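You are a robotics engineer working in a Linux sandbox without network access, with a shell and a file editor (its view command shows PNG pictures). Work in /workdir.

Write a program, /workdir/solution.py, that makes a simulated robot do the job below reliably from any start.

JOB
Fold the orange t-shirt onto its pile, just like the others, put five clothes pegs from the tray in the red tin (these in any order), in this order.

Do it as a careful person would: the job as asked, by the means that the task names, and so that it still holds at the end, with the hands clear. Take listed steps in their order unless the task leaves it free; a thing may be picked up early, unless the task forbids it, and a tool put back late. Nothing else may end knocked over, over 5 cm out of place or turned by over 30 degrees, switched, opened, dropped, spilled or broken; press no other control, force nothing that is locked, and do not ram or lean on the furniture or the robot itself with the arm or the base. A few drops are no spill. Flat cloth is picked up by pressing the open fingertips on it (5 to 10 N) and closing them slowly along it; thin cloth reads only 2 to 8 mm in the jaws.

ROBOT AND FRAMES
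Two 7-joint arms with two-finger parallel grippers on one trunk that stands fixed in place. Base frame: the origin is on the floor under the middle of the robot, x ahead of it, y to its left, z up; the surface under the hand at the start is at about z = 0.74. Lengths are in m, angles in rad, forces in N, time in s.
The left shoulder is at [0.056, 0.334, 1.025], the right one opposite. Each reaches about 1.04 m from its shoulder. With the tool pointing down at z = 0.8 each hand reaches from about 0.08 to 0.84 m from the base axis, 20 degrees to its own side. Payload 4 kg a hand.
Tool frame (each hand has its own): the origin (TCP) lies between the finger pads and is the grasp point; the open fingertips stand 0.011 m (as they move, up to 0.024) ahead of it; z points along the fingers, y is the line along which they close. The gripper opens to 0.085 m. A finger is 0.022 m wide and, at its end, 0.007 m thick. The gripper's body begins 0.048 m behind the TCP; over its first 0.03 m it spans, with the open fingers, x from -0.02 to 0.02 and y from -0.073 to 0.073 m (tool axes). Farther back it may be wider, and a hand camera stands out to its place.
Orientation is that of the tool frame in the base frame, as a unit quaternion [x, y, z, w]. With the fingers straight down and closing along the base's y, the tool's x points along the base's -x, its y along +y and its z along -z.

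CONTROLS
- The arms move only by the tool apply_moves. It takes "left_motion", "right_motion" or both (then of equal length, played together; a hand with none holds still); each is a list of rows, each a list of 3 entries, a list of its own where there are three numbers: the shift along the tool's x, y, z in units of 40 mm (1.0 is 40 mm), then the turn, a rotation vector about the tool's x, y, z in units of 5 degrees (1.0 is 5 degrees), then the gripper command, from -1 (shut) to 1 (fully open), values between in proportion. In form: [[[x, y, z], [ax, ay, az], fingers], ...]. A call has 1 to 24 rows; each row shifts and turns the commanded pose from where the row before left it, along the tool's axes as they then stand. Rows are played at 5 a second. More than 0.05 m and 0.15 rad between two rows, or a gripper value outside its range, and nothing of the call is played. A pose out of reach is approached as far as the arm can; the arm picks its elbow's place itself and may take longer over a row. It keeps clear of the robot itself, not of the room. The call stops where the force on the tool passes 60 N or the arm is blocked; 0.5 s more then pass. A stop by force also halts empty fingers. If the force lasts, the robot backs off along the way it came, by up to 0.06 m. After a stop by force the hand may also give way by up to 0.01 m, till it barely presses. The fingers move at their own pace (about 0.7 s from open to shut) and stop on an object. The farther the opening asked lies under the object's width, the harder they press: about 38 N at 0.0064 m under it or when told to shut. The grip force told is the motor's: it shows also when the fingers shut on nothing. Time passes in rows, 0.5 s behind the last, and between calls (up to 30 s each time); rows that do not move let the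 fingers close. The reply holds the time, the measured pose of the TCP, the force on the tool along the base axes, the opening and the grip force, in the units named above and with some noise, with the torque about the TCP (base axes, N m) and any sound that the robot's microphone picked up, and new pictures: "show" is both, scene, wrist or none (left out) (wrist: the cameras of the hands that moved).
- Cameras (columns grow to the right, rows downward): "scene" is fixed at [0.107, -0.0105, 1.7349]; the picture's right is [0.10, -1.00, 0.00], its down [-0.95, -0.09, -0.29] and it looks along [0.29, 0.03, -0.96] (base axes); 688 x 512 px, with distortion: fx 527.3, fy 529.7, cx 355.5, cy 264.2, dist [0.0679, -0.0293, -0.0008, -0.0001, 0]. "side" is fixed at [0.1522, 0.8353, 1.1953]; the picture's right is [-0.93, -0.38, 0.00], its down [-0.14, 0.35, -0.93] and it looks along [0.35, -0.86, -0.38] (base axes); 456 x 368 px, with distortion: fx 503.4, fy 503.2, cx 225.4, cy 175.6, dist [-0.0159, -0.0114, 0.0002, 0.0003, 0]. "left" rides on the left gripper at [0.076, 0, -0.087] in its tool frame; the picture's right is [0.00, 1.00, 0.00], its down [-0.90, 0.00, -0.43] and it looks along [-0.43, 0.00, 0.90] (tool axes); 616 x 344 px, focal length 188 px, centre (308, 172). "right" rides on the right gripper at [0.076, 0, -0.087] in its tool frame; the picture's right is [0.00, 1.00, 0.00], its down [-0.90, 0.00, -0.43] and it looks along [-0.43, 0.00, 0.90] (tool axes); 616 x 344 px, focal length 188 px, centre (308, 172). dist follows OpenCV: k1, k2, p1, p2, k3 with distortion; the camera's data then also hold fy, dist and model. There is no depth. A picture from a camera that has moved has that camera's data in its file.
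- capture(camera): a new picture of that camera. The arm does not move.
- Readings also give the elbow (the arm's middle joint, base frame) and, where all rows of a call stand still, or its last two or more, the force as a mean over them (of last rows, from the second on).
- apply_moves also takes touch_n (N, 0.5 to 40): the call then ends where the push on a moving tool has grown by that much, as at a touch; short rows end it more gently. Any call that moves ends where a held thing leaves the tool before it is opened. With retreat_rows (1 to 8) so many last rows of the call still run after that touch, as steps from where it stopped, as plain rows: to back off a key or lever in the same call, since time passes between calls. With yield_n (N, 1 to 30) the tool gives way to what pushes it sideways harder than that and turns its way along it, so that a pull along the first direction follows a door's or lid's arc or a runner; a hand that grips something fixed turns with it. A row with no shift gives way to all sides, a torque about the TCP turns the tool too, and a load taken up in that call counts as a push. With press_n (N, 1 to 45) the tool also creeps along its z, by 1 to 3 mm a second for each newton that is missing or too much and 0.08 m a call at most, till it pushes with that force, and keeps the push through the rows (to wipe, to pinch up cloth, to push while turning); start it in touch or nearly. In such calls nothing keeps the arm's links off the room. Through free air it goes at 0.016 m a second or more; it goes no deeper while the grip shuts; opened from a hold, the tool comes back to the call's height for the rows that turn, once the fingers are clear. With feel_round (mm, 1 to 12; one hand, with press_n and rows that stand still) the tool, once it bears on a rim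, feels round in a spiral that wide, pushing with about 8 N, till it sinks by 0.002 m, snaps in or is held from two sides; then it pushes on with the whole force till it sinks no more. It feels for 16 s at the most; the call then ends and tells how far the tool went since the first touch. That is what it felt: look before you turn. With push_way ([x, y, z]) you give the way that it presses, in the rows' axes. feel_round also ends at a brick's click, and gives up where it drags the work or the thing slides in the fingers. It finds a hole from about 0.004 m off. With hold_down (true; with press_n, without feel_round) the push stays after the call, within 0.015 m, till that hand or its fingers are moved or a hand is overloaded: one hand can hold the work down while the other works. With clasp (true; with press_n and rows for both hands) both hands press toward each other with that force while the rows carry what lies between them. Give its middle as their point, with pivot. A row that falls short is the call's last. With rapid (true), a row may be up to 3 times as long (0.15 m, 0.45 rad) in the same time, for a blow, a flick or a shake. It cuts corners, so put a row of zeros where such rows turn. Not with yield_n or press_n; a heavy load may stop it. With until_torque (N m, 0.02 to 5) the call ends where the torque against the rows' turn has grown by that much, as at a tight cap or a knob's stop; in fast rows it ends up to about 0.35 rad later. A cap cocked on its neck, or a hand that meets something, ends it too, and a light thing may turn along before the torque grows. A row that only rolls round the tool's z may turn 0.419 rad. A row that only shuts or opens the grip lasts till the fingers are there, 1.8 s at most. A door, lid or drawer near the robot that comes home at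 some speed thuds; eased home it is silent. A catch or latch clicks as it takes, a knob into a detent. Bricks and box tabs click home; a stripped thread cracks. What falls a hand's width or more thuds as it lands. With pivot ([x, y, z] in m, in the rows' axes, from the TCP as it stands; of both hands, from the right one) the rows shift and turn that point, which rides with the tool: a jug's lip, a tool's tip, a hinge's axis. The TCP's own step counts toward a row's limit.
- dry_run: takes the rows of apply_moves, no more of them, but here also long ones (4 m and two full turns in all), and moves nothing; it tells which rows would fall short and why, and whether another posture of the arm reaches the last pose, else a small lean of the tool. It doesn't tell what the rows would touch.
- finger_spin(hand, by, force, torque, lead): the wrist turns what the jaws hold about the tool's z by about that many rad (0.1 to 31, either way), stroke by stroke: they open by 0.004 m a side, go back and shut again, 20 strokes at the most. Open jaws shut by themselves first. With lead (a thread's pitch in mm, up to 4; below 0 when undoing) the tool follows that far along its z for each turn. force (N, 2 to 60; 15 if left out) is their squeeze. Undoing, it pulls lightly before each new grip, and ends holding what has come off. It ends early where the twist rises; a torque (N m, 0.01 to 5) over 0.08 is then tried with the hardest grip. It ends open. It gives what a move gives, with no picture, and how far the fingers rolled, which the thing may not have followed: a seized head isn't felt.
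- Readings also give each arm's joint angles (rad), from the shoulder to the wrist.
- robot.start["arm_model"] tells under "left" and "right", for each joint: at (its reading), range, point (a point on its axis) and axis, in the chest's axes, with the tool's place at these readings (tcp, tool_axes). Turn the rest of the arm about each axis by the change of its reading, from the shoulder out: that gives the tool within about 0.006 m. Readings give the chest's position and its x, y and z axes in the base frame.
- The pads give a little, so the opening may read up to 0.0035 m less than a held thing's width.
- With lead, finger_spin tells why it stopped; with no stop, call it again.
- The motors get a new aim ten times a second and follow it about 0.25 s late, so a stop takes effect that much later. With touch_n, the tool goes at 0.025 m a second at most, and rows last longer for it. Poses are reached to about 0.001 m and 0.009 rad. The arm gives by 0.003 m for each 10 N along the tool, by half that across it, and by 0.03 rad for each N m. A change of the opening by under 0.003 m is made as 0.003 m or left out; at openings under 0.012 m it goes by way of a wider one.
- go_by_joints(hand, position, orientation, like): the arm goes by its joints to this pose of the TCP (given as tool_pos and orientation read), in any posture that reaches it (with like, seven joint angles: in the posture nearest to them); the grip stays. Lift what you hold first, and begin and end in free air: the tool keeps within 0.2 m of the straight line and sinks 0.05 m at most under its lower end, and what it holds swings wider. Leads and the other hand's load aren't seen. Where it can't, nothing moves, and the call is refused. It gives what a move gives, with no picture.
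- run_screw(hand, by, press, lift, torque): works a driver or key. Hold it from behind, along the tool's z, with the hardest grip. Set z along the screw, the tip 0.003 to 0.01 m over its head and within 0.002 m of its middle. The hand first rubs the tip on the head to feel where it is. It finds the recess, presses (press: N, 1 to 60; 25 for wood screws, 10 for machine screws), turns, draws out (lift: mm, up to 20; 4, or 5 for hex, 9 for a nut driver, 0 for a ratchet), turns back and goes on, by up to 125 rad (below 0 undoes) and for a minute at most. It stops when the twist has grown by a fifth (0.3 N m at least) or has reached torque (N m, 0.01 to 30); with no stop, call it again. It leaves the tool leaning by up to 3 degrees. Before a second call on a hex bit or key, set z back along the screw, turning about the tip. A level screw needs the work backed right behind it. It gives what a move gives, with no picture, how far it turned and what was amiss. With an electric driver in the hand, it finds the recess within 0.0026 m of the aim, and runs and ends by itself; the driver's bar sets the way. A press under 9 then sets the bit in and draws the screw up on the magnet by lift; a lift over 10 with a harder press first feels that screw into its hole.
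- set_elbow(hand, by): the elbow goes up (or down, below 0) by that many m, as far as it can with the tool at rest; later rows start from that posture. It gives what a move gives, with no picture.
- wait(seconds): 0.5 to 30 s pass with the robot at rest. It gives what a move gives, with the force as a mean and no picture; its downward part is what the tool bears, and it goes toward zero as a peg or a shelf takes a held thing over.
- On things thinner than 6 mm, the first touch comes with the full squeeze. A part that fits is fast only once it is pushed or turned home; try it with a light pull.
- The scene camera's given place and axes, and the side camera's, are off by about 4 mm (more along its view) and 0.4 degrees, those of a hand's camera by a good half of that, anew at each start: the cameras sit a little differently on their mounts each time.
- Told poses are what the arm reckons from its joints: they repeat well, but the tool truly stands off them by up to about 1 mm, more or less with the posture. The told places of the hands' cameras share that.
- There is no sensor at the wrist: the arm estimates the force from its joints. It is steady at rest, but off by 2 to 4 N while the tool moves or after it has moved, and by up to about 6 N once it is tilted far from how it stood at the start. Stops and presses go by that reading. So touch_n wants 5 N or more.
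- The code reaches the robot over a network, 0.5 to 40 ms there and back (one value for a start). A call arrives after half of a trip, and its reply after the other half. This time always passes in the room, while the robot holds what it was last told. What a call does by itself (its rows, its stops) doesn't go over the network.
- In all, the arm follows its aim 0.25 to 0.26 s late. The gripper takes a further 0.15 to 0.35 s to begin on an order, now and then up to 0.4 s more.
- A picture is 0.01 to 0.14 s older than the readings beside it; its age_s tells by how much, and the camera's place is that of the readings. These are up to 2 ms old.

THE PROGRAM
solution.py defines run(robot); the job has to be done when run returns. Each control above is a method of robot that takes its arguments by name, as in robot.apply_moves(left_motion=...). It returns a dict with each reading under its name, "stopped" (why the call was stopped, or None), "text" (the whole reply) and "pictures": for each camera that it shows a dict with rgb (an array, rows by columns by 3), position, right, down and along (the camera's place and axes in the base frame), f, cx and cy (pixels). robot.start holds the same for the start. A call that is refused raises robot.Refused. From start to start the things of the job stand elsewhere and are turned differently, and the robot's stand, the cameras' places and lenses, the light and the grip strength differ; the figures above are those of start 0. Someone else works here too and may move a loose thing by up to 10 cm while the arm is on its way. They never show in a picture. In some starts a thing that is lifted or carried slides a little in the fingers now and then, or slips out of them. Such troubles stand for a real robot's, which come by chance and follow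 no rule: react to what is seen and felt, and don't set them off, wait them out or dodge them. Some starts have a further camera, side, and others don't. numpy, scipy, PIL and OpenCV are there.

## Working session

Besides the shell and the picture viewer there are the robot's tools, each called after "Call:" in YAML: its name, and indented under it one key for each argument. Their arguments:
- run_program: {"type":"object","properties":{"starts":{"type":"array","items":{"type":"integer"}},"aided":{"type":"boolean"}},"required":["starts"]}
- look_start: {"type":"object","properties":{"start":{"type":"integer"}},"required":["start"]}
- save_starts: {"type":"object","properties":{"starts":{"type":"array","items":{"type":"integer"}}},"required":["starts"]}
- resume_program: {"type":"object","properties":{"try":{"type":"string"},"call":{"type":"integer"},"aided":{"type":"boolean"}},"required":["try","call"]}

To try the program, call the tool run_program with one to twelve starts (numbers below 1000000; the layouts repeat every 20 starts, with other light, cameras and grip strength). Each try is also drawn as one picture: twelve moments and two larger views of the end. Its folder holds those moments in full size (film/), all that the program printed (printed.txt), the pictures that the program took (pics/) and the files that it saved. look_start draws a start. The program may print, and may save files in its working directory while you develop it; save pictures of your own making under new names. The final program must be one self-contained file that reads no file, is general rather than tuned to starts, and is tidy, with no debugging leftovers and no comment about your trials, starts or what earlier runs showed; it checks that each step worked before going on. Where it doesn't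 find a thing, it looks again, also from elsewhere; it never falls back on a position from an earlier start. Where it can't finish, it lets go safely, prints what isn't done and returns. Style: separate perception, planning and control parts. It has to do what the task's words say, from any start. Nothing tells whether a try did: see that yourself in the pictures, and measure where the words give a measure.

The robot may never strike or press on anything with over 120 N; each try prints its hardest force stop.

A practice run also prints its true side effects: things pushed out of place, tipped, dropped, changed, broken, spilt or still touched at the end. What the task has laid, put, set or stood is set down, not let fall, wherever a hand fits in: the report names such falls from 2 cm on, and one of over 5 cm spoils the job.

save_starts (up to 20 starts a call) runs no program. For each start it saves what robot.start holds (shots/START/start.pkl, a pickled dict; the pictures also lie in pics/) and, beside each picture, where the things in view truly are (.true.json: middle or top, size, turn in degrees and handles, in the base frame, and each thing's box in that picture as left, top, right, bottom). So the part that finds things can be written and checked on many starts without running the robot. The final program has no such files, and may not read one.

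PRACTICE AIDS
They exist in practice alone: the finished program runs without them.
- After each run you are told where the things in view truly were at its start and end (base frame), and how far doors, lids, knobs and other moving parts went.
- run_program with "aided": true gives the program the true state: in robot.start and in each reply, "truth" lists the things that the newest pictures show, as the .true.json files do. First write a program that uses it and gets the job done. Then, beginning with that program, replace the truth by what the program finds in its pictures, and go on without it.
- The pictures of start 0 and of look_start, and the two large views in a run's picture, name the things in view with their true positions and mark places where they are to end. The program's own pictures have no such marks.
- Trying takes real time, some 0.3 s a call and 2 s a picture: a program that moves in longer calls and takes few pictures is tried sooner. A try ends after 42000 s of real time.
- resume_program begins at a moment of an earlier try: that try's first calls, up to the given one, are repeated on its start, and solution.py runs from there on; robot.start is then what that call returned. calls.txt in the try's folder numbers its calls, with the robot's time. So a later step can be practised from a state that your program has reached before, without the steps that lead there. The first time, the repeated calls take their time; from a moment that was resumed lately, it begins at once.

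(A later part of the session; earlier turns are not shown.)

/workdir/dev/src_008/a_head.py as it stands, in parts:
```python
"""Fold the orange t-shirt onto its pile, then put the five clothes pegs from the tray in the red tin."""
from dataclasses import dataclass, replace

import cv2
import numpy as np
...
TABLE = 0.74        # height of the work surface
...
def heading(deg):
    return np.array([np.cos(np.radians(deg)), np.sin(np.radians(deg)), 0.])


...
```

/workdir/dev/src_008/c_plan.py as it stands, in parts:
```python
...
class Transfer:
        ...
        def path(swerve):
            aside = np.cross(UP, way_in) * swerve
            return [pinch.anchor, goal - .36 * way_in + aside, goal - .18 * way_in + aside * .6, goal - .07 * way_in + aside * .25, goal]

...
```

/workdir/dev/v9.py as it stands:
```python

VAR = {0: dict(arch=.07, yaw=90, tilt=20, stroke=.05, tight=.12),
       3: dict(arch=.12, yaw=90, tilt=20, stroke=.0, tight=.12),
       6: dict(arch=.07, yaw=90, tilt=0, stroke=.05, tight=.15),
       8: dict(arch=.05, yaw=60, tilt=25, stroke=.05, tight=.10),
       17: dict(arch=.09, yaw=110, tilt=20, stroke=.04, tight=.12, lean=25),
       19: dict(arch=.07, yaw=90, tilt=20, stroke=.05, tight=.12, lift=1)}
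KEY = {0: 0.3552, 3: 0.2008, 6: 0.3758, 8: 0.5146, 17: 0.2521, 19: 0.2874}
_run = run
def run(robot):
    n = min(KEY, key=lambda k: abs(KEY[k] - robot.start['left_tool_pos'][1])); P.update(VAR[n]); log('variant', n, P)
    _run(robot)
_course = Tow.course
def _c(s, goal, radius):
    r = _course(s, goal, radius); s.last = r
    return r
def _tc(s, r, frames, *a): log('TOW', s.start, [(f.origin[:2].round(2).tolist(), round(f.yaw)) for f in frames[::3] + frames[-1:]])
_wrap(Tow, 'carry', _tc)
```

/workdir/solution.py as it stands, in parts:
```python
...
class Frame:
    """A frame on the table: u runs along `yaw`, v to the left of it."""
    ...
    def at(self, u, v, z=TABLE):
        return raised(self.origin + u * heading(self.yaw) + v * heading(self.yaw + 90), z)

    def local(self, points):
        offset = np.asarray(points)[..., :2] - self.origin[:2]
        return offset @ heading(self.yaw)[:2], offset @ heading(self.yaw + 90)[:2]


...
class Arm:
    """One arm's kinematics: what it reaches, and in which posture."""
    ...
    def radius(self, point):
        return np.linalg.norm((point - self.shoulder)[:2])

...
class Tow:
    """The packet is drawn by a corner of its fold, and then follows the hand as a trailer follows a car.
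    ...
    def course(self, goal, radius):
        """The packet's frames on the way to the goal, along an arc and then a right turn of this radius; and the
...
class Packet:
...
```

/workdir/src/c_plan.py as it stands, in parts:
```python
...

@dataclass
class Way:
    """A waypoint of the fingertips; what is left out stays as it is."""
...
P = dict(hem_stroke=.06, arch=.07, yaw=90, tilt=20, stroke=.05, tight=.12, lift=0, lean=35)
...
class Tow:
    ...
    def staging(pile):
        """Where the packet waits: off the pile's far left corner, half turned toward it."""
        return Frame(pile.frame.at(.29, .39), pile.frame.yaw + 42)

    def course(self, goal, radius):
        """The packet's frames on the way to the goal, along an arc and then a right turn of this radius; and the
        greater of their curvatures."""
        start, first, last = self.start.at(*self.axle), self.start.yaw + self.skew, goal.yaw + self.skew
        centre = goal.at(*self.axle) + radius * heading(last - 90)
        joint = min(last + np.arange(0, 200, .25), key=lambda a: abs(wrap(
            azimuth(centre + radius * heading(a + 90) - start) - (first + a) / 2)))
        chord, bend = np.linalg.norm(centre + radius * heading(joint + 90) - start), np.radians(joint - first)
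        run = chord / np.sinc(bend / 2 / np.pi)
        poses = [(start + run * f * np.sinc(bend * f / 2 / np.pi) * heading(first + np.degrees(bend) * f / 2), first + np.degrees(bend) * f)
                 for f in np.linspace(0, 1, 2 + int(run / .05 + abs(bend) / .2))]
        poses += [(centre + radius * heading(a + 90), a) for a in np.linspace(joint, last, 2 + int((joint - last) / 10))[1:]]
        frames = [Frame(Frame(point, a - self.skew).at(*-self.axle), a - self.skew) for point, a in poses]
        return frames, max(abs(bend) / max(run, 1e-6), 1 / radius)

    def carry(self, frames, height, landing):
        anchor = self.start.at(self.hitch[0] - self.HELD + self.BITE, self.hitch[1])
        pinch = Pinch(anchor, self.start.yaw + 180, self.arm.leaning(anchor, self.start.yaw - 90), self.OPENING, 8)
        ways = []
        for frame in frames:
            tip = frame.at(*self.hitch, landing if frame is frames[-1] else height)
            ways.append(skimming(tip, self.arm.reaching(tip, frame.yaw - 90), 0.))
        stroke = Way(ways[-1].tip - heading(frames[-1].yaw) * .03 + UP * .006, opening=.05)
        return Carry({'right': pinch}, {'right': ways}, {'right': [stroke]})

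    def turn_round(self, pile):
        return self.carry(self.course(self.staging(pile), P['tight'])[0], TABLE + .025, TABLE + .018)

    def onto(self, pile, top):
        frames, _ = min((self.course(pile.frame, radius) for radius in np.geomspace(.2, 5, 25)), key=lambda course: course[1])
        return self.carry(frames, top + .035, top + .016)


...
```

```bash
cd /workdir && cat > dev/g1.py <<'E'
import sys; sys.path.insert(0,'/workdir'); import os; os.chdir('/tmp')
import solution as S, numpy as np, pickle, itertools
from solution import *
PILE={0:(.473,-.662,3),3:(.536,-.751,5),6:(.561,-.604,15),8:(.446,-.543,3),10:(.413,-.602,1),14:(.548,-.688,10),17:(.503,-.753,7),18:(.507,-.592,1),19:(.52,-.666,-1)}
SHIRT={0:(.233,-.2),3:(.283,-.25),6:(.333,-.1),8:(.233,-.1),10:(.233,-.15),14:(.333,-.2),17:(.233,-.25),18:(.333,-.15),19:(.333,-.2)}
arm=Arm(pickle.load(open('/workdir/shots/0/start.pkl','rb')),'right')
B=np.array([(u,v) for u in np.linspace(-.183,.183,9) for v in (-.143,.143)]+[(u,v) for u in(-.183,.183) for v in np.linspace(-.143,.143,7)])
def pts(f): return np.array([f.at(*b) for b in B])
def ev(n,su,sv,sy,rad):
    xh,yc=SHIRT[n]; pile=Frame(np.array([*PILE[n][:2],.74]),PILE[n][2])
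    pk=Packet(Frame(np.array([xh+.183,yc,.74]),180),.366,.286)
    t=Tow(arm,pk); stage=Frame(pile.at(su,sv),pile.yaw+sy)
    fr,k=t.course(stage,rad); A=np.concatenate([pts(f) for f in fr])
    near=A[A[:,0]<xh+.46]; tray=yc+.26-near[:,1].max()
    u,v=pile.local(A); off=np.maximum(abs(u)-.186,abs(v)-.143).min()
    far=xh+.76-A[:,0].max(); reach=max(arm.radius(f.at(*t.hitch)) for f in fr)
    t2=Tow(arm,Packet(stage,.366,.286)); k2=min(t2.course(pile,r)[1] for r in np.geomspace(.2,5,25))
    return tray,off,far,reach,np.degrees(np.arctan(k*.26)),np.degrees(np.arctan(k2*.26)),len(fr)
if __name__=='__main__':
  res=[]
  for su,sv,sy,rad in itertools.product((.2,.25,.29,.33,.37),(.31,.35,.39,.43),(25,42,55,70,85),(.10,.13,.16)):
    r=np.array([ev(n,su,sv,sy,rad) for n in (0,3,6,8,17,18,14)])
    m=r[:,:3].min(0),r[:,3:].max(0); res.append((min(m[0][0],m[0][1]-.01,m[0][2]+.03),su,sv,sy,rad,m))
  res.sort(key=lambda r:-r[0])
  for r in res[:25]: print(r[1:5],r[5][0].round(3),r[5][1].round(2))
E
time python3 dev/g1.py
```

```text
(0.25, 0.35, 85, 0.1) [0.022 0.029 0.096] [ 0.86 68.96 40.7  17.  ]
(0.29, 0.35, 85, 0.1) [0.016 0.031 0.056] [ 0.9  68.96 39.41 17.  ]
(0.2, 0.35, 85, 0.1) [0.029 0.025 0.146] [ 0.81 68.96 42.07 16.  ]
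(0.37, 0.31, 85, 0.13) [ 0.014  0.026 -0.004] [ 0.97 63.43 38.4  20.  ]
(0.37, 0.31, 85, 0.1) [ 0.014  0.026 -0.005] [ 0.97 68.96 38.4  20.  ]
(0.37, 0.31, 85, 0.16) [ 0.013  0.026 -0.002] [ 0.97 58.39 38.4  20.  ]
(0.25, 0.35, 85, 0.13) [0.012 0.029 0.107] [ 0.85 63.43 40.7  17.  ]
(0.33, 0.31, 70, 0.1) [0.013 0.022 0.016] [ 0.94 68.96 34.77 20.  ]
(0.33, 0.35, 85, 0.1) [0.01  0.031 0.016] [ 0.94 68.96 38.02 18.  ]
(0.29, 0.35, 85, 0.13) [0.01  0.033 0.067] [ 0.89 63.43 39.41 18.  ]
(0.33, 0.31, 70, 0.13) [0.007 0.027 0.016] [ 0.93 63.43 34.77 19.  ]
(0.33, 0.35, 85, 0.13) [0.005 0.033 0.028] [ 0.93 63.43 38.02 18.  ]
(0.37, 0.31, 70, 0.1) [ 0.006  0.031 -0.025] [ 0.98 68.96 33.19 21.  ]
(0.29, 0.31, 55, 0.1) [0.005 0.017 0.028] [ 0.92 68.96 30.06 20.  ]
(0.37, 0.35, 85, 0.1) [ 0.003  0.037 -0.024] [ 0.98 68.96 36.57 19.  ]
(0.29, 0.31, 70, 0.1) [0.02  0.011 0.056] [ 0.9  68.96 36.34 19.  ]
(0.29, 0.31, 70, 0.13) [0.012 0.011 0.056] [ 0.89 63.43 36.34 19.  ]
(0.37, 0.31, 70, 0.13) [ 0.001  0.032 -0.024] [ 0.97 63.43 33.19 21.  ]
(0.37, 0.35, 85, 0.13) [-0.     0.037 -0.015] [ 0.97 63.43 36.57 18.  ]
(0.2, 0.35, 70, 0.1) [-0.     0.019  0.142] [ 0.82 68.96 36.81 17.  ]
(0.33, 0.31, 55, 0.1) [-0.001  0.039 -0.012] [ 0.96 68.96 28.63 21.  ]
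(0.25, 0.35, 70, 0.1) [-0.003  0.035  0.092] [ 0.87 68.96 35.45 17.  ]
(0.29, 0.35, 85, 0.16) [-0.004  0.033  0.075] [ 0.88 58.39 39.41 17.  ]
(0.29, 0.35, 70, 0.1) [-0.005  0.041  0.052] [ 0.91 68.96 34.21 19.  ]
(0.33, 0.35, 85, 0.16) [-0.006  0.033  0.031] [ 0.92 58.39 38.02 17.  ]
real	5m1.474s
user	5m1.363s
sys	0m0.085s
```

```bash
cd /workdir && sed -i 's/return Frame(pile.frame.at(.29, .39), pile.frame.yaw + 42)/return Frame(pile.frame.at(.28, .335), pile.frame.yaw + 76)/' src/c_plan.py && dev/build.sh dev/hooks.py dev/v9.py && time python3 dev/fake.py 0 3 6 8 17 19 2>&1 | tail -20; for n in 0 3 6 8 17 19; do grep -E "LOOK|MISS" /tmp/fk/$n/log.txt | tail -3 | cut -c1-150; done
```

```text
LOOK mid [ 0.395 -0.201] yaw -0.0 0.334 x 0.290 flanks 0.143 -0.143 area 0.0944 hidden 0.00
LOOK mid [ 0.754 -0.332] yaw -19.4 0.294 x 0.353 flanks 0.161 -0.174 area 0.0956 hidden 0.00
LOOK mid [ 0.477 -0.717] yaw 3.0 0.413 x 0.378 flanks 0.188 -0.149 area 0.1165 hidden 0.00
LOOK mid [ 0.406 -0.256] yaw 0.4 0.354 x 0.299 flanks 0.148 -0.147 area 0.0979 hidden 0.00
LOOK mid [ 0.818 -0.409] yaw -19.3 0.301 x 0.359 flanks 0.162 -0.178 area 0.0977 hidden 0.00
LOOK mid [ 0.544 -0.824] yaw 4.1 0.413 x 0.418 flanks 0.207 -0.155 area 0.1235 hidden 0.00
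LOOK mid [ 0.462 -0.101] yaw -0.1 0.332 x 0.290 flanks 0.143 -0.145 area 0.0938 hidden 0.00
LOOK mid [ 0.776 -0.227] yaw -10.2 0.288 x 0.337 flanks 0.164 -0.165 area 0.0912 hidden 0.00
LOOK mid [ 0.564 -0.664] yaw 13.9 0.394 x 0.392 flanks 0.195 -0.139 area 0.1127 hidden 0.00
LOOK mid [ 0.386 -0.097] yaw -1.2 0.336 x 0.324 flanks 0.147 -0.151 area 0.0950 hidden 0.00
LOOK mid [ 0.729 -0.216] yaw -18.6 0.320 x 0.347 flanks 0.151 -0.171 area 0.0961 hidden 0.00
LOOK mid [ 0.45  -0.608] yaw 2.1 0.417 x 0.401 flanks 0.199 -0.142 area 0.1186 hidden 0.00
LOOK mid [ 0.395 -0.254] yaw 0.2 0.339 x 0.297 flanks 0.146 -0.147 area 0.0962 hidden 0.00
LOOK mid [ 0.766 -0.412] yaw -16.2 0.292 x 0.339 flanks 0.163 -0.166 area 0.0927 hidden 0.00
LOOK mid [ 0.499 -0.812] yaw 6.1 0.402 x 0.391 flanks 0.192 -0.146 area 0.1160 hidden 0.00
LOOK mid [ 0.545 -0.199] yaw 1.8 0.358 x 0.302 flanks 0.148 -0.147 area 0.0996 hidden 0.00
LOOK mid [ 0.856 -0.355] yaw -31.8 0.304 x 0.353 flanks 0.163 -0.173 area 0.0975 hidden 0.00
LOOK mid [ 0.513 -0.744] yaw -1.3 0.392 x 0.425 flanks 0.211 -0.155 area 0.1248 hidden 0.00
real	2m31.161s
user	4m51.504s
sys	0m2.230s
```

View /tmp/fk/0.png

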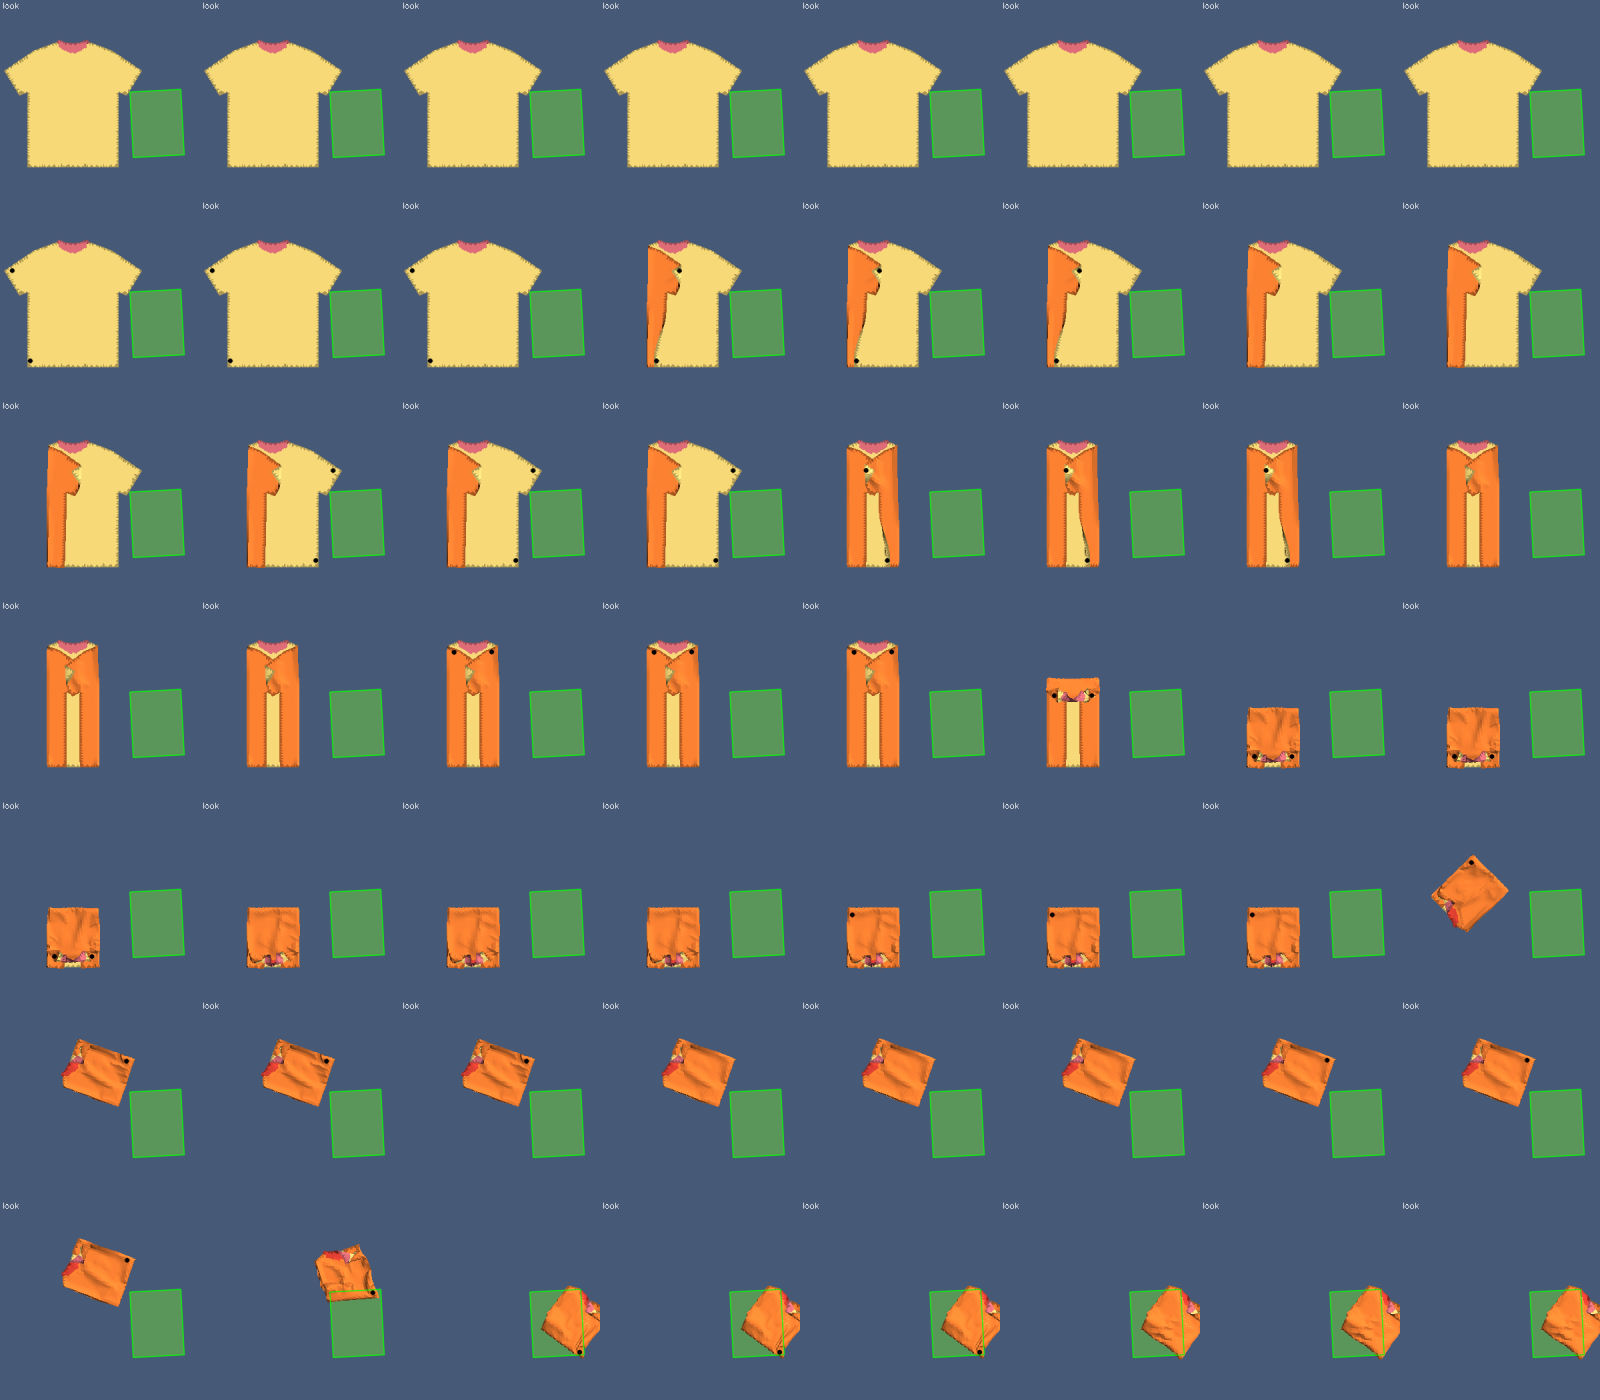

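```bash
cd /workdir && tail -22 /tmp/fk/0/log.txt | cut -c1-330
```

```text
     ! 
view         t=111.3 real=37 | l [0.42, 0.22, 1.05] F=[0.0, 0.0, 0.0] w=0.0850 g=0 | r [0.599, -0.392, 1.029] F=[0.0, 0.0, 0.0] w=0.0850 g=0
     ! 
LOOK mid [ 0.754 -0.332] yaw -19.4 0.294 x 0.353 flanks 0.161 -0.174 area 0.0956 hidden 0.00
TOW Frame(origin=array([ 0.7564695 , -0.33069522,  0.74      ]), yaw=np.float64(70.553359784082)) [([0.76, -0.33], 71), ([0.76, -0.42], 57), ([0.74, -0.51], 44), ([0.7, -0.59], 30), ([0.64, -0.65], 17), ([0.57, -0.71], 3), ([0.47, -0.66], 3)]
pinch        t=114.0 real=38 | r [0.81, -0.527, 0.747] F=[0.0, 0.0, 0.0] w=0.0620 g=0
     ! 
pinch        t=117.5 real=38 | r [0.82, -0.498, 0.753] F=[0.0, 0.0, 0.0] w=0.0120 g=0
     ! 
carry        t=126.1 real=48 | r [0.315, -0.786, 0.796] F=[0.0, 0.0, 0.0] w=0.0120 g=0
     ! 
let_go       t=127.6 real=49 | r [0.285, -0.788, 0.802] F=[0.0, 0.0, 0.0] w=0.0500 g=0
     ! 
lift_off     t=128.7 real=49 | r [0.285, -0.788, 0.912] F=[0.0, 0.0, 0.0] w=0.0500 g=0
     ! 
view         t=131.8 real=49 | l [0.42, 0.22, 1.05] F=[0.0, 0.0, 0.0] w=0.0850 g=0 | r [0.522, -0.662, 1.041] F=[0.0, 0.0, 0.0] w=0.0850 g=0
     ! 
view         t=133.3 real=49 | l [0.42, 0.22, 1.05] F=[0.0, 0.0, 0.0] w=0.0850 g=0 | r [0.349, -0.59, 1.041] F=[0.0, 0.0, 0.0] w=0.0850 g=0
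     ! 
view         t=134.6 real=50 | l [0.42, 0.22, 1.05] F=[0.0, 0.0, 0.0] w=0.0850 g=0 | r [0.349, -0.734, 1.041] F=[0.0, 0.0, 0.0] w=0.0850 g=0
     ! 
LOOK mid [ 0.477 -0.717] yaw 3.0 0.413 x 0.378 flanks 0.188 -0.149 area 0.1165 hidden 0.00
```

```bash
cd /workdir && cat > dev/g2.py <<'E'
from g1 import *
TR={0:.30,3:.30,6:.26,8:.32,10:.31,14:.30,17:.30,18:.35,19:.32}
for a in ((.29,.33,42,.12),(.30,.325,50,.11),(.30,.325,50,.14),(.26,.35,50,.11),(.33,.31,42,.12),(.33,.30,35,.12),(.2,.37,50,.11)):
    r=np.array([ev(n,*a) for n in TR]); r[:,0]+=np.array(list(TR.values()))-.26
    print(a,r[:,:3].min(0).round(3),r[:,3:].max(0).round(2),r[:,0].round(2))
E
python3 dev/g2.py; sed -i 's/return Frame(pile.frame.at(.28, .335), pile.frame.yaw + 76)/return Frame(pile.frame.at(.30, .325), pile.frame.yaw + 48)/' src/c_plan.py && dev/build.sh dev/hooks.py dev/v9.py && time python3 dev/fake.py 0 6 2>&1 | tail -20; for n in 0 6; do grep -E "LOOK|MISS|TOW" /tmp/fk/$n/log.txt | tail -5 | cut -c1-250; done
```

```text
(0.29, 0.33, 42, 0.12) [-0.023  0.029  0.014] [ 0.94 65.22 23.97 20.  ] [ 0.    0.03 -0.02  0.    0.01  0.01  0.03  0.04  0.04]
(0.3, 0.325, 50, 0.11) [0.005 0.033 0.012] [ 0.95 67.07 26.78 21.  ] [0.03 0.05 0.01 0.03 0.04 0.04 0.05 0.07 0.07]
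(0.3, 0.325, 50, 0.14) [-0.02   0.033  0.012] [ 0.93 61.7  26.78 20.  ] [-0.    0.03 -0.02  0.    0.01  0.01  0.03  0.03  0.03]
(0.26, 0.35, 50, 0.11) [-0.009  0.029  0.054] [ 0.91 67.07 26.86 19.  ] [ 0.01  0.04 -0.01  0.01  0.01  0.02  0.04  0.04  0.04]
(0.33, 0.31, 42, 0.12) [-0.014  0.04  -0.028] [ 0.98 65.22 22.65 22.  ] [ 0.02  0.04 -0.01  0.02  0.03  0.02  0.04  0.06  0.06]
(0.33, 0.3, 35, 0.12) [-0.019  0.021 -0.039] [ 0.99 65.22 19.48 23.  ] [ 0.02  0.04 -0.02  0.02  0.02  0.02  0.03  0.05  0.05]
(0.2, 0.37, 50, 0.11) [-0.008 -0.055  0.115] [ 0.85 82.85 27.33 26.  ] [-0.01  0.03  0.05 -0.01 -0.01  0.09  0.03  0.02  0.02]
LOOK mid [ 0.395 -0.201] yaw -0.0 0.334 x 0.290 flanks 0.143 -0.143 area 0.0944 hidden 0.00
TOW Frame(origin=array([ 0.38388352, -0.20099904,  0.74      ]), yaw=np.float64(179.98920977264314)) [([0.38, -0.2], 180), ([0.47, -0.16], 170), ([0.56, -0.14], 161), ([0.66, -0.13], 151), ([0.73, -0.15], 129), ([0.77, -0.21], 100), ([0.77, -0.28], 7
LOOK mid [ 0.764 -0.348] yaw 41.9 0.353 x 0.295 flanks 0.144 -0.144 area 0.0962 hidden 0.00
TOW Frame(origin=array([ 0.76571463, -0.34700828,  0.74      ]), yaw=np.float64(41.901049921336806)) [([0.77, -0.35], 42), ([0.73, -0.44], 33), ([0.68, -0.53], 24), ([0.61, -0.6], 15), ([0.53, -0.67], 6), ([0.47, -0.66], 3)]
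LOOK mid [ 0.465 -0.699] yaw 2.8 0.391 x 0.344 flanks 0.170 -0.140 area 0.1082 hidden 0.00
LOOK mid [ 0.462 -0.101] yaw -0.1 0.332 x 0.290 flanks 0.143 -0.145 area 0.0938 hidden 0.00
TOW Frame(origin=array([ 0.44968116, -0.10194785,  0.74      ]), yaw=np.float64(179.93406960452333)) [([0.45, -0.1], 180), ([0.54, -0.04], 179), ([0.63, -0.02], 159), ([0.7, -0.04], 130), ([0.75, -0.11], 102), ([0.77, -0.19], 73), ([0.77, -0.21], 63)
LOOK mid [ 0.788 -0.242] yaw -39.0 0.292 x 0.336 flanks 0.164 -0.166 area 0.0921 hidden 0.00
TOW Frame(origin=array([ 0.79542829, -0.23437056,  0.74      ]), yaw=np.float64(50.99418272919958)) [([0.8, -0.23], 51), ([0.77, -0.34], 42), ([0.73, -0.44], 33), ([0.67, -0.54], 24), ([0.6, -0.62], 15), ([0.56, -0.6], 15)]
LOOK mid [ 0.557 -0.632] yaw 12.4 0.372 x 0.330 flanks 0.162 -0.149 area 0.1040 hidden 0.00
real	0m48.911s
user	1m34.420s
sys	0m0.703s
```

```bash
cd /workdir && python3 - <<'E'
import re
s=open('src/c_plan.py').read()
a=s.index('    def course(self, goal, radius):'); b=s.index('    def carry(self, frames, height, landing):')
s=s[:a]+'''    def course(self, goal):
        """The packet's frames on the way to the goal: a gentle curve that swings little to the left."""
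        start, end = self.start.at(*self.axle), goal.at(*self.axle)
        t, curves = np.linspace(0, 1, 200)[:, None], []
        for lead, tail in product(np.linalg.norm(end - start) * np.linspace(.15, 1.2, 15), repeat=2):
            second, third = start + lead * heading(self.start.yaw + self.skew), end - tail * heading(goal.yaw + self.skew)
            points = (1 - t) ** 3 * start + 3 * t * (1 - t) * ((1 - t) * second + t * third) + t ** 3 * end
            steps = np.gradient(points, axis=0, edge_order=2)
            headings = np.unwrap(np.arctan2(steps[:, 1], steps[:, 0]))
            bends, runs = np.abs(np.gradient(headings)), np.linalg.norm(steps, axis=1)
            curves.append((np.max(bends / runs) + P['swing'] * points[:, 1].max(), points, np.degrees(headings) - self.skew,
                           np.cumsum(runs + self.TRAIL * bends)))
        _, points, yaws, progress = min(curves, key=lambda curve: curve[0])
        stations = np.searchsorted(progress, np.linspace(0, progress[-1], 2 + int(progress[-1] / .045)))
        return [Frame(Frame(points[i], yaws[i]).at(*-self.axle), yaws[i]) for i in stations]

'''+s[b:]
s=s.replace("self.carry(self.course(self.staging(pile), P['tight'])[0], TABLE","self.carry(self.course(self.staging(pile)), TABLE")
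a=s.index('        frames, _ = min((self.course(pile.frame'); b=s.index('@dataclass\nclass Packet')
s=s[:a]+"        return self.carry(self.course(pile.frame), top + .035, top + .016)\n\n\n"+s[b:]
s=s.replace("tight=.12,","swing=60,")
open('src/c_plan.py','w').write(s)
s=open('src/a_head.py').read()
s=s.replace("from dataclasses import dataclass, replace\n","from dataclasses import dataclass, replace\nfrom itertools import product\n")
open('src/a_head.py','w').write(s)
s=open('dev/v9.py').read()
a=s.index('_course = Tow.course'); b=s.index('def _tc')
s=s[:a]+s[b:]
s=re.sub(r', tight=\.\d+','',s)
open('dev/v9.py','w').write(s)
s=open('dev/g1.py').read()
s=s.replace("fr,k=t.course(stage,rad);","S.P['swing']=rad; fr=t.course(stage); k=curv(t,fr);").replace("k2=min(t2.course(pile,r)[1] for r in np.geomspace(.2,5,25))","k2=curv(t2,t2.course(pile))")
s=s.replace("def ev(","def curv(t,fr): return max(abs(np.radians(a.yaw-b.yaw))/np.linalg.norm(a.at(*t.axle)-b.at(*t.axle)) for a,b in zip(fr,fr[1:]))\ndef ev(")
open('dev/g1.py','w').write(s)
E
dev/build.sh dev/hooks.py dev/v9.py; cat > dev/g2.py <<'E'
from g1 import *
TR={0:.30,3:.30,6:.26,8:.32,10:.31,14:.30,17:.30,18:.35,19:.32}
for a in ((.30,.325,48,0),(.30,.325,48,60),(.30,.325,48,150),(.30,.325,48,300),(.30,.325,58,60),(.30,.325,58,150),(.33,.31,42,150)):
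    r=np.array([ev(n,*a) for n in TR]); r[:,0]+=np.array(list(TR.values()))-.26
    print(a,r[:,:3].min(0).round(3),r[:,3:].max(0).round(2),r[:,0].round(2))
E
python3 dev/g2.py
```

```text
(0.3, 0.325, 48, 0) [0.002 0.027 0.01 ] [ 0.94 69.96 33.44 26.  ] [0.   0.02 0.   0.03 0.03 0.03 0.02 0.07 0.05]
(0.3, 0.325, 48, 60) [0.002 0.027 0.01 ] [ 0.94 69.96 33.44 26.  ] [0.01 0.03 0.   0.03 0.03 0.04 0.02 0.07 0.05]
(0.3, 0.325, 48, 150) [0.007 0.027 0.01 ] [ 0.94 71.99 33.44 26.  ] [0.02 0.06 0.01 0.04 0.04 0.04 0.05 0.08 0.05]
(0.3, 0.325, 48, 300) [0.029 0.027 0.01 ] [ 0.96 78.99 33.44 25.  ] [0.05 0.07 0.03 0.07 0.07 0.07 0.06 0.11 0.09]
(0.3, 0.325, 58, 60) [0.011 0.027 0.024] [ 0.92 68.72 42.78 24.  ] [0.02 0.04 0.01 0.04 0.04 0.04 0.03 0.08 0.05]
(0.3, 0.325, 58, 150) [0.016 0.027 0.024] [ 0.94 71.38 42.78 23.  ] [0.04 0.06 0.02 0.05 0.05 0.04 0.06 0.09 0.08]
(0.33, 0.31, 42, 150) [-0.007  0.04  -0.029] [ 1.   75.02 32.83 27.  ] [ 0.01  0.06 -0.01  0.03  0.03  0.03  0.05  0.07  0.08]
```

```bash
cd /workdir && sed -i 's/swing=60/swing=100/' src/c_plan.py && dev/build.sh dev/hooks.py dev/v9.py && time python3 dev/fake.py 0 6 8 19 2>&1 | tail -20; for n in 0 6 8 19; do grep -E "LOOK|MISS" /tmp/fk/$n/log.txt | tail -2 | cut -c1-250; done; grep TOW /tmp/fk/0/log.txt | tail -1
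```

```text
LOOK mid [ 0.766 -0.349] yaw 41.0 0.352 x 0.295 flanks 0.142 -0.144 area 0.0962 hidden 0.00
LOOK mid [ 0.462 -0.67 ] yaw -0.8 0.369 x 0.300 flanks 0.146 -0.149 area 0.1035 hidden 0.00
LOOK mid [ 0.79  -0.243] yaw -39.4 0.293 x 0.334 flanks 0.164 -0.165 area 0.0907 hidden 0.00
LOOK mid [ 0.55  -0.613] yaw 12.0 0.376 x 0.293 flanks 0.144 -0.144 area 0.1012 hidden 0.00
LOOK mid [ 0.74 -0.24] yaw 42.3 0.337 x 0.315 flanks 0.155 -0.138 area 0.0955 hidden 0.00
LOOK mid [ 0.436 -0.55 ] yaw -1.1 0.371 x 0.297 flanks 0.146 -0.146 area 0.0990 hidden 0.00
LOOK mid [ 0.862 -0.383] yaw 29.2 0.352 x 0.306 flanks 0.151 -0.147 area 0.0974 hidden 0.00
LOOK mid [ 0.513 -0.673] yaw -6.5 0.366 x 0.306 flanks 0.148 -0.149 area 0.1017 hidden 0.00
TOW Frame(origin=array([ 0.76737892, -0.34838277,  0.74      ]), yaw=np.float64(40.97090528385245)) [([0.77, -0.35], 41), ([0.73, -0.42], 30), ([0.68, -0.49], 20), ([0.61, -0.55], 10), ([0.53, -0.61], 3), ([0.47, -0.66], 3)]
real	1m34.357s
user	3m3.607s
sys	0m1.396s
```

Call:
run_program:
  starts: [0,3,6,8,17,19]
  aided: true

```text
start 0: the program crashed; ended at 134 s after 93 calls; force stops 0; side effects: site tee is still touched; picture: runs/009_start0/film.png
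truly, at the start (base frame, m): orange t-shirt middle [0.6, -0.2, 0.742], its own corners (two of the hem, then the upper outer ends) [[0.233, -0.449, 0.742], [0.233, 0.049, 0.742], [0.782, 0.162, 0.741], [0.783, -0.562, 0.741]], the middle of its top edge [0.913, -0.2, 0.742], 100% lying open; clothes peg middle [0.431, 0.167, 0.752], turned -70.0 degrees; peg tin top [0.295, 0.132, 0.744], turned -82.0 degrees; clothes peg middle [0.545, 0.201, 0.752], turned -68.0 degrees; clothes peg middle [0.584, 0.213, 0.752], turned -76.0 degrees; clothes peg middle [0.469, 0.178, 0.752], turned -77.0 degrees; clothes peg middle [0.507, 0.19, 0.752], turned -71.0 degrees; tray middle [0.507, 0.19, 0.748], turned -73.0 degrees; red tin middle [0.295, 0.132, 0.762], turned -82.0 degrees
truly, at the end (base frame, m): orange t-shirt middle [0.477, -0.17, 0.752], its own corners (two of the hem, then the upper outer ends) [[0.31, -0.224, 0.76], [0.337, -0.097, 0.759], [0.436, -0.245, 0.756], [0.443, -0.109, 0.745]], the middle of its top edge [0.359, -0.132, 0.75], 27% lying open; clothes peg middle [0.431, 0.167, 0.752], turned -70.0 degrees; peg tin top [0.295, 0.132, 0.744], turned -82.0 degrees; clothes peg middle [0.545, 0.201, 0.752], turned -68.0 degrees; clothes peg middle [0.584, 0.213, 0.752], turned -76.0 degrees; clothes peg middle [0.469, 0.178, 0.752], turned -77.0 degrees; clothes peg middle [0.507, 0.19, 0.752], turned -71.0 degrees; tray middle [0.507, 0.19, 0.748], turned -73.0 degrees; red tin middle [0.295, 0.132, 0.762], turned -82.0 degrees
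Traceback (most recent call last):
  File "solution.py", line 672, in run
    _run(robot)
    ~~~~^^^^^^^
  File "solution.py", line 609, in run
    ShirtJob(Hands(robot)).run()
    ~~~~~~~~~~~~~~~~~~~~~~~~~~^^
  File "solution.py", line 601, in run
    self.carry(Tow(self.arms['right'], packet).turn_round(self.pile), .15)
    ~~~~~~~~~~^^^^^^^^^^^^^^^^^^^^^^^^^^^^^^^^^^^^^^^^^^^^^^^^^^^^^^^^^^^^
  File "solution.py", line 582, in carry
    self.hands.move(plan.ways, speed=speed)
    ~~~~~~~~~~~~~~~^^^^^^^^^^^^^^^^^^^^^^^^
  File "solution.py", line 619, in g
    r = f(s, *a, **k); after(s, r, *a, **k); return r
  File "solution.py", line 493, in move
    self.state = self.robot.apply_moves(**rows, **options)
                 ~~~~~~~~~~~~~~~~~~~~~~^^^^^^^^^^^^^^^^^^^
Refused: row 1 steps farther than a row can; nothing moved

start 3: the program crashed; ended at 152 s after 105 calls; force stops 0; side effects: site tee is still touched; picture: runs/009_start3/film.png
truly, at the start (base frame, m): orange t-shirt middle [0.65, -0.25, 0.742], its own corners (two of the hem, then the upper outer ends) [[0.283, -0.499, 0.742], [0.283, -0.001, 0.742], [0.832, 0.112, 0.741], [0.833, -0.612, 0.741]], the middle of its top edge [0.963, -0.25, 0.742], 100% lying open; clothes peg middle [0.601, 0.12, 0.752], turned -93.0 degrees; peg tin top [0.347, 0.129, 0.744], turned -86.0 degrees; clothes peg middle [0.562, 0.125, 0.752], turned -96.0 degrees; clothes peg middle [0.522, 0.131, 0.752], turned -102.0 degrees; clothes peg middle [0.483, 0.136, 0.752], turned -95.0 degrees; clothes peg middle [0.641, 0.115, 0.752], turned -101.0 degrees; tray middle [0.562, 0.125, 0.748], turned -98.0 degrees; red tin middle [0.347, 0.129, 0.762], turned -86.0 degrees
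truly, at the end (base frame, m): orange t-shirt middle [0.531, -0.198, 0.754], its own corners (two of the hem, then the upper outer ends) [[0.378, -0.244, 0.753], [0.404, -0.128, 0.76], [0.477, -0.261, 0.767], [0.538, -0.199, 0.745]], the middle of its top edge [0.382, -0.158, 0.746], 26% lying open; clothes peg middle [0.601, 0.12, 0.752], turned -93.0 degrees; peg tin top [0.347, 0.129, 0.744], turned -86.0 degrees; clothes peg middle [0.562, 0.125, 0.752], turned -96.0 degrees; clothes peg middle [0.522, 0.131, 0.752], turned -102.0 degrees; clothes peg middle [0.483, 0.136, 0.752], turned -95.0 degrees; clothes peg middle [0.641, 0.115, 0.752], turned -101.0 degrees; tray middle [0.562, 0.125, 0.748], turned -98.0 degrees; red tin middle [0.347, 0.129, 0.762], turned -86.0 degrees
Traceback (most recent call last):
  File "solution.py", line 672, in run
    _run(robot)
    ~~~~^^^^^^^
  File "solution.py", line 609, in run
    ShirtJob(Hands(robot)).run()
    ~~~~~~~~~~~~~~~~~~~~~~~~~~^^
  File "solution.py", line 601, in run
    self.carry(Tow(self.arms['right'], packet).turn_round(self.pile), .15)
    ~~~~~~~~~~^^^^^^^^^^^^^^^^^^^^^^^^^^^^^^^^^^^^^^^^^^^^^^^^^^^^^^^^^^^^
  File "solution.py", line 582, in carry
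    self.hands.move(plan.ways, speed=speed)
    ~~~~~~~~~~~~~~~^^^^^^^^^^^^^^^^^^^^^^^^
  File "solution.py", line 619, in g
    r = f(s, *a, **k); after(s, r, *a, **k); return r
  File "solution.py", line 493, in move
    self.state = self.robot.apply_moves(**rows, **options)
                 ~~~~~~~~~~~~~~~~~~~~~~^^^^^^^^^^^^^^^^^^^
Refused: row 1 steps farther than a row can; nothing moved

start 6: the program ran to its end; ended at 191 s after 141 calls; force stops 0; side effects: none; picture: runs/009_start6/film.png
truly, at the start (base frame, m): orange t-shirt middle [0.7, -0.1, 0.742], its own corners (two of the hem, then the upper outer ends) [[0.333, -0.349, 0.742], [0.333, 0.149, 0.742], [0.882, 0.262, 0.741], [0.883, -0.462, 0.741]], the middle of its top edge [1.013, -0.1, 0.742], 100% lying open; clothes peg middle [0.556, 0.224, 0.752], turned -97.0 degrees; peg tin top [0.387, 0.238, 0.744], turned -99.0 degrees; clothes peg middle [0.596, 0.221, 0.752], turned -91.0 degrees; clothes peg middle [0.516, 0.226, 0.752], turned -90.0 degrees; clothes peg middle [0.676, 0.217, 0.752], turned -96.0 degrees; clothes peg middle [0.636, 0.219, 0.752], turned -88.0 degrees; red tin middle [0.387, 0.238, 0.762], turned -99.0 degrees; tray middle [0.596, 0.221, 0.748], turned -93.0 degrees
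truly, at the end (base frame, m): orange t-shirt middle [0.531, -0.611, 0.791], its own corners (two of the hem, then the upper outer ends) [[0.673, -0.469, 0.799], [0.707, -0.676, 0.79], [0.557, -0.534, 0.807], [0.527, -0.631, 0.784]], the middle of its top edge [0.681, -0.596, 0.785], 28% lying open; clothes peg middle [0.556, 0.224, 0.752], turned -97.0 degrees; peg tin top [0.387, 0.238, 0.744], turned -99.0 degrees; clothes peg middle [0.596, 0.221, 0.752], turned -91.0 degrees; clothes peg middle [0.516, 0.226, 0.752], turned -90.0 degrees; clothes peg middle [0.676, 0.217, 0.752], turned -96.0 degrees; clothes peg middle [0.636, 0.219, 0.752], turned -88.0 degrees; red tin middle [0.387, 0.238, 0.762], turned -99.0 degrees; folded orange t-shirt middle [0.561, -0.604, 0.769], turned -75.0 degrees; folded orange t-shirt middle [0.558, -0.611, 0.75], turned -78.0 degrees; tray middle [0.596, 0.221, 0.748], turned -93.0 degrees

start 8: the program ran to its end; ended at 185 s after 129 calls; force stops 0; side effects: none; picture: runs/009_start8/film.png
truly, at the start (base frame, m): orange t-shirt middle [0.6, -0.1, 0.742], its own corners (two of the hem, then the upper outer ends) [[0.233, -0.349, 0.742], [0.233, 0.149, 0.742], [0.782, 0.262, 0.741], [0.782, -0.462, 0.741]], the middle of its top edge [0.913, -0.1, 0.742], 100% lying open; clothes peg middle [0.609, 0.31, 0.752], turned -82.0 degrees; peg tin top [0.291, 0.273, 0.744], turned -106.0 degrees; clothes peg middle [0.492, 0.288, 0.752], turned -83.0 degrees; clothes peg middle [0.57, 0.303, 0.752], turned -74.0 degrees; clothes peg middle [0.452, 0.28, 0.752], turned -76.0 degrees; clothes peg middle [0.531, 0.295, 0.752], turned -77.0 degrees; tray middle [0.531, 0.295, 0.748], turned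 -79.0 degrees; red tin middle [0.291, 0.273, 0.762], turned -106.0 degrees
truly, at the end (base frame, m): orange t-shirt middle [0.42, -0.547, 0.79], its own corners (two of the hem, then the upper outer ends) [[0.583, -0.486, 0.809], [0.597, -0.601, 0.796], [0.439, -0.479, 0.791], [0.404, -0.563, 0.791]], the middle of its top edge [0.564, -0.569, 0.785], 30% lying open; clothes peg middle [0.609, 0.31, 0.752], turned -82.0 degrees; peg tin top [0.291, 0.273, 0.744], turned -106.0 degrees; clothes peg middle [0.492, 0.288, 0.752], turned -83.0 degrees; clothes peg middle [0.57, 0.303, 0.752], turned -74.0 degrees; clothes peg middle [0.452, 0.28, 0.752], turned -76.0 degrees; clothes peg middle [0.531, 0.295, 0.752], turned -77.0 degrees; folded orange t-shirt middle [0.446, -0.543, 0.769], turned -87.0 degrees; folded orange t-shirt middle [0.44, -0.549, 0.75], turned -90.0 degrees; red tin middle [0.291, 0.273, 0.762], turned -106.0 degrees; tray middle [0.531, 0.295, 0.748], turned -79.0 degrees

start 17: the program crashed; ended at 136 s after 93 calls; force stops 0; side effects: site tee is still touched; picture: runs/009_start17/film.png
truly, at the start (base frame, m): orange t-shirt middle [0.6, -0.25, 0.742], its own corners (two of the hem, then the upper outer ends) [[0.233, -0.499, 0.742], [0.233, -0.001, 0.742], [0.782, 0.112, 0.741], [0.783, -0.612, 0.741]], the middle of its top edge [0.913, -0.25, 0.742], 100% lying open; clothes peg middle [0.541, 0.12, 0.752], turned -100.0 degrees; peg tin top [0.292, 0.107, 0.744], turned -81.0 degrees; clothes peg middle [0.58, 0.11, 0.752], turned -108.0 degrees; clothes peg middle [0.425, 0.151, 0.752], turned -102.0 degrees; clothes peg middle [0.464, 0.141, 0.752], turned -109.0 degrees; clothes peg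 middle [0.503, 0.13, 0.752], turned -103.0 degrees; tray middle [0.503, 0.13, 0.748], turned -105.0 degrees; red tin middle [0.292, 0.107, 0.762], turned -81.0 degrees
truly, at the end (base frame, m): orange t-shirt middle [0.518, -0.186, 0.753], its own corners (two of the hem, then the upper outer ends) [[0.354, -0.199, 0.755], [0.382, -0.123, 0.749], [0.469, -0.235, 0.761], [0.51, -0.134, 0.745]], the middle of its top edge [0.406, -0.143, 0.766], 25% lying open; clothes peg middle [0.541, 0.12, 0.752], turned -100.0 degrees; peg tin top [0.292, 0.107, 0.744], turned -81.0 degrees; clothes peg middle [0.58, 0.11, 0.752], turned -108.0 degrees; clothes peg middle [0.425, 0.151, 0.752], turned -102.0 degrees; clothes peg middle [0.464, 0.141, 0.752], turned -109.0 degrees; clothes peg middle [0.503, 0.13, 0.752], turned -103.0 degrees; tray middle [0.503, 0.13, 0.748], turned -105.0 degrees; red tin middle [0.292, 0.107, 0.762], turned -81.0 degrees
Traceback (most recent call last):
  File "solution.py", line 672, in run
    _run(robot)
    ~~~~^^^^^^^
  File "solution.py", line 609, in run
    ShirtJob(Hands(robot)).run()
    ~~~~~~~~~~~~~~~~~~~~~~~~~~^^
  File "solution.py", line 601, in run
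    self.carry(Tow(self.arms['right'], packet).turn_round(self.pile), .15)
    ~~~~~~~~~~^^^^^^^^^^^^^^^^^^^^^^^^^^^^^^^^^^^^^^^^^^^^^^^^^^^^^^^^^^^^
  File "solution.py", line 582, in carry
    self.hands.move(plan.ways, speed=speed)
    ~~~~~~~~~~~~~~~^^^^^^^^^^^^^^^^^^^^^^^^
  File "solution.py", line 619, in g
    r = f(s, *a, **k); after(s, r, *a, **k); return r
  File "solution.py", line 493, in move
    self.state = self.robot.apply_moves(**rows, **options)
                 ~~~~~~~~~~~~~~~~~~~~~~^^^^^^^^^^^^^^^^^^^
Refused: row 1 steps farther than a row can; nothing moved

start 19: the program ran to its end; ended at 189 s after 141 calls; force stops 0; side effects: none; picture: runs/009_start19/film.png
truly, at the start (base frame, m): orange t-shirt middle [0.7, -0.2, 0.742], its own corners (two of the hem, then the upper outer ends) [[0.333, -0.449, 0.742], [0.333, 0.049, 0.742], [0.882, 0.162, 0.741], [0.882, -0.562, 0.741]], the middle of its top edge [1.013, -0.2, 0.742], 100% lying open; clothes peg middle [0.589, 0.192, 0.752], turned -102.0 degrees; peg tin top [0.426, 0.162, 0.744], turned -92.0 degrees; clothes peg middle [0.668, 0.181, 0.752], turned -93.0 degrees; clothes peg middle [0.629, 0.187, 0.752], turned -96.0 degrees; clothes peg middle [0.55, 0.198, 0.752], turned -95.0 degrees; clothes peg middle [0.708, 0.175, 0.752], turned -101.0 degrees; red tin middle [0.426, 0.162, 0.762], turned -92.0 degrees; tray middle [0.629, 0.187, 0.748], turned -98.0 degrees
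truly, at the end (base frame, m): orange t-shirt middle [0.481, -0.664, 0.792], its own corners (two of the hem, then the upper outer ends) [[0.669, -0.611, 0.794], [0.651, -0.729, 0.796], [0.425, -0.74, 0.788], [0.435, -0.59, 0.795]], the middle of its top edge [0.613, -0.673, 0.785], 29% lying open; clothes peg middle [0.589, 0.192, 0.752], turned -102.0 degrees; peg tin top [0.426, 0.162, 0.744], turned -92.0 degrees; clothes peg middle [0.668, 0.181, 0.752], turned -93.0 degrees; clothes peg middle [0.629, 0.187, 0.752], turned -96.0 degrees; clothes peg middle [0.55, 0.198, 0.752], turned -95.0 degrees; clothes peg middle [0.708, 0.175, 0.752], turned -101.0 degrees; red tin middle [0.426, 0.162, 0.762], turned -92.0 degrees; folded orange t-shirt middle [0.52, -0.666, 0.769], turned -91.0 degrees; folded orange t-shirt middle [0.514, -0.671, 0.75], turned -94.0 degrees; tray middle [0.629, 0.187, 0.748], turned -98.0 degrees
```

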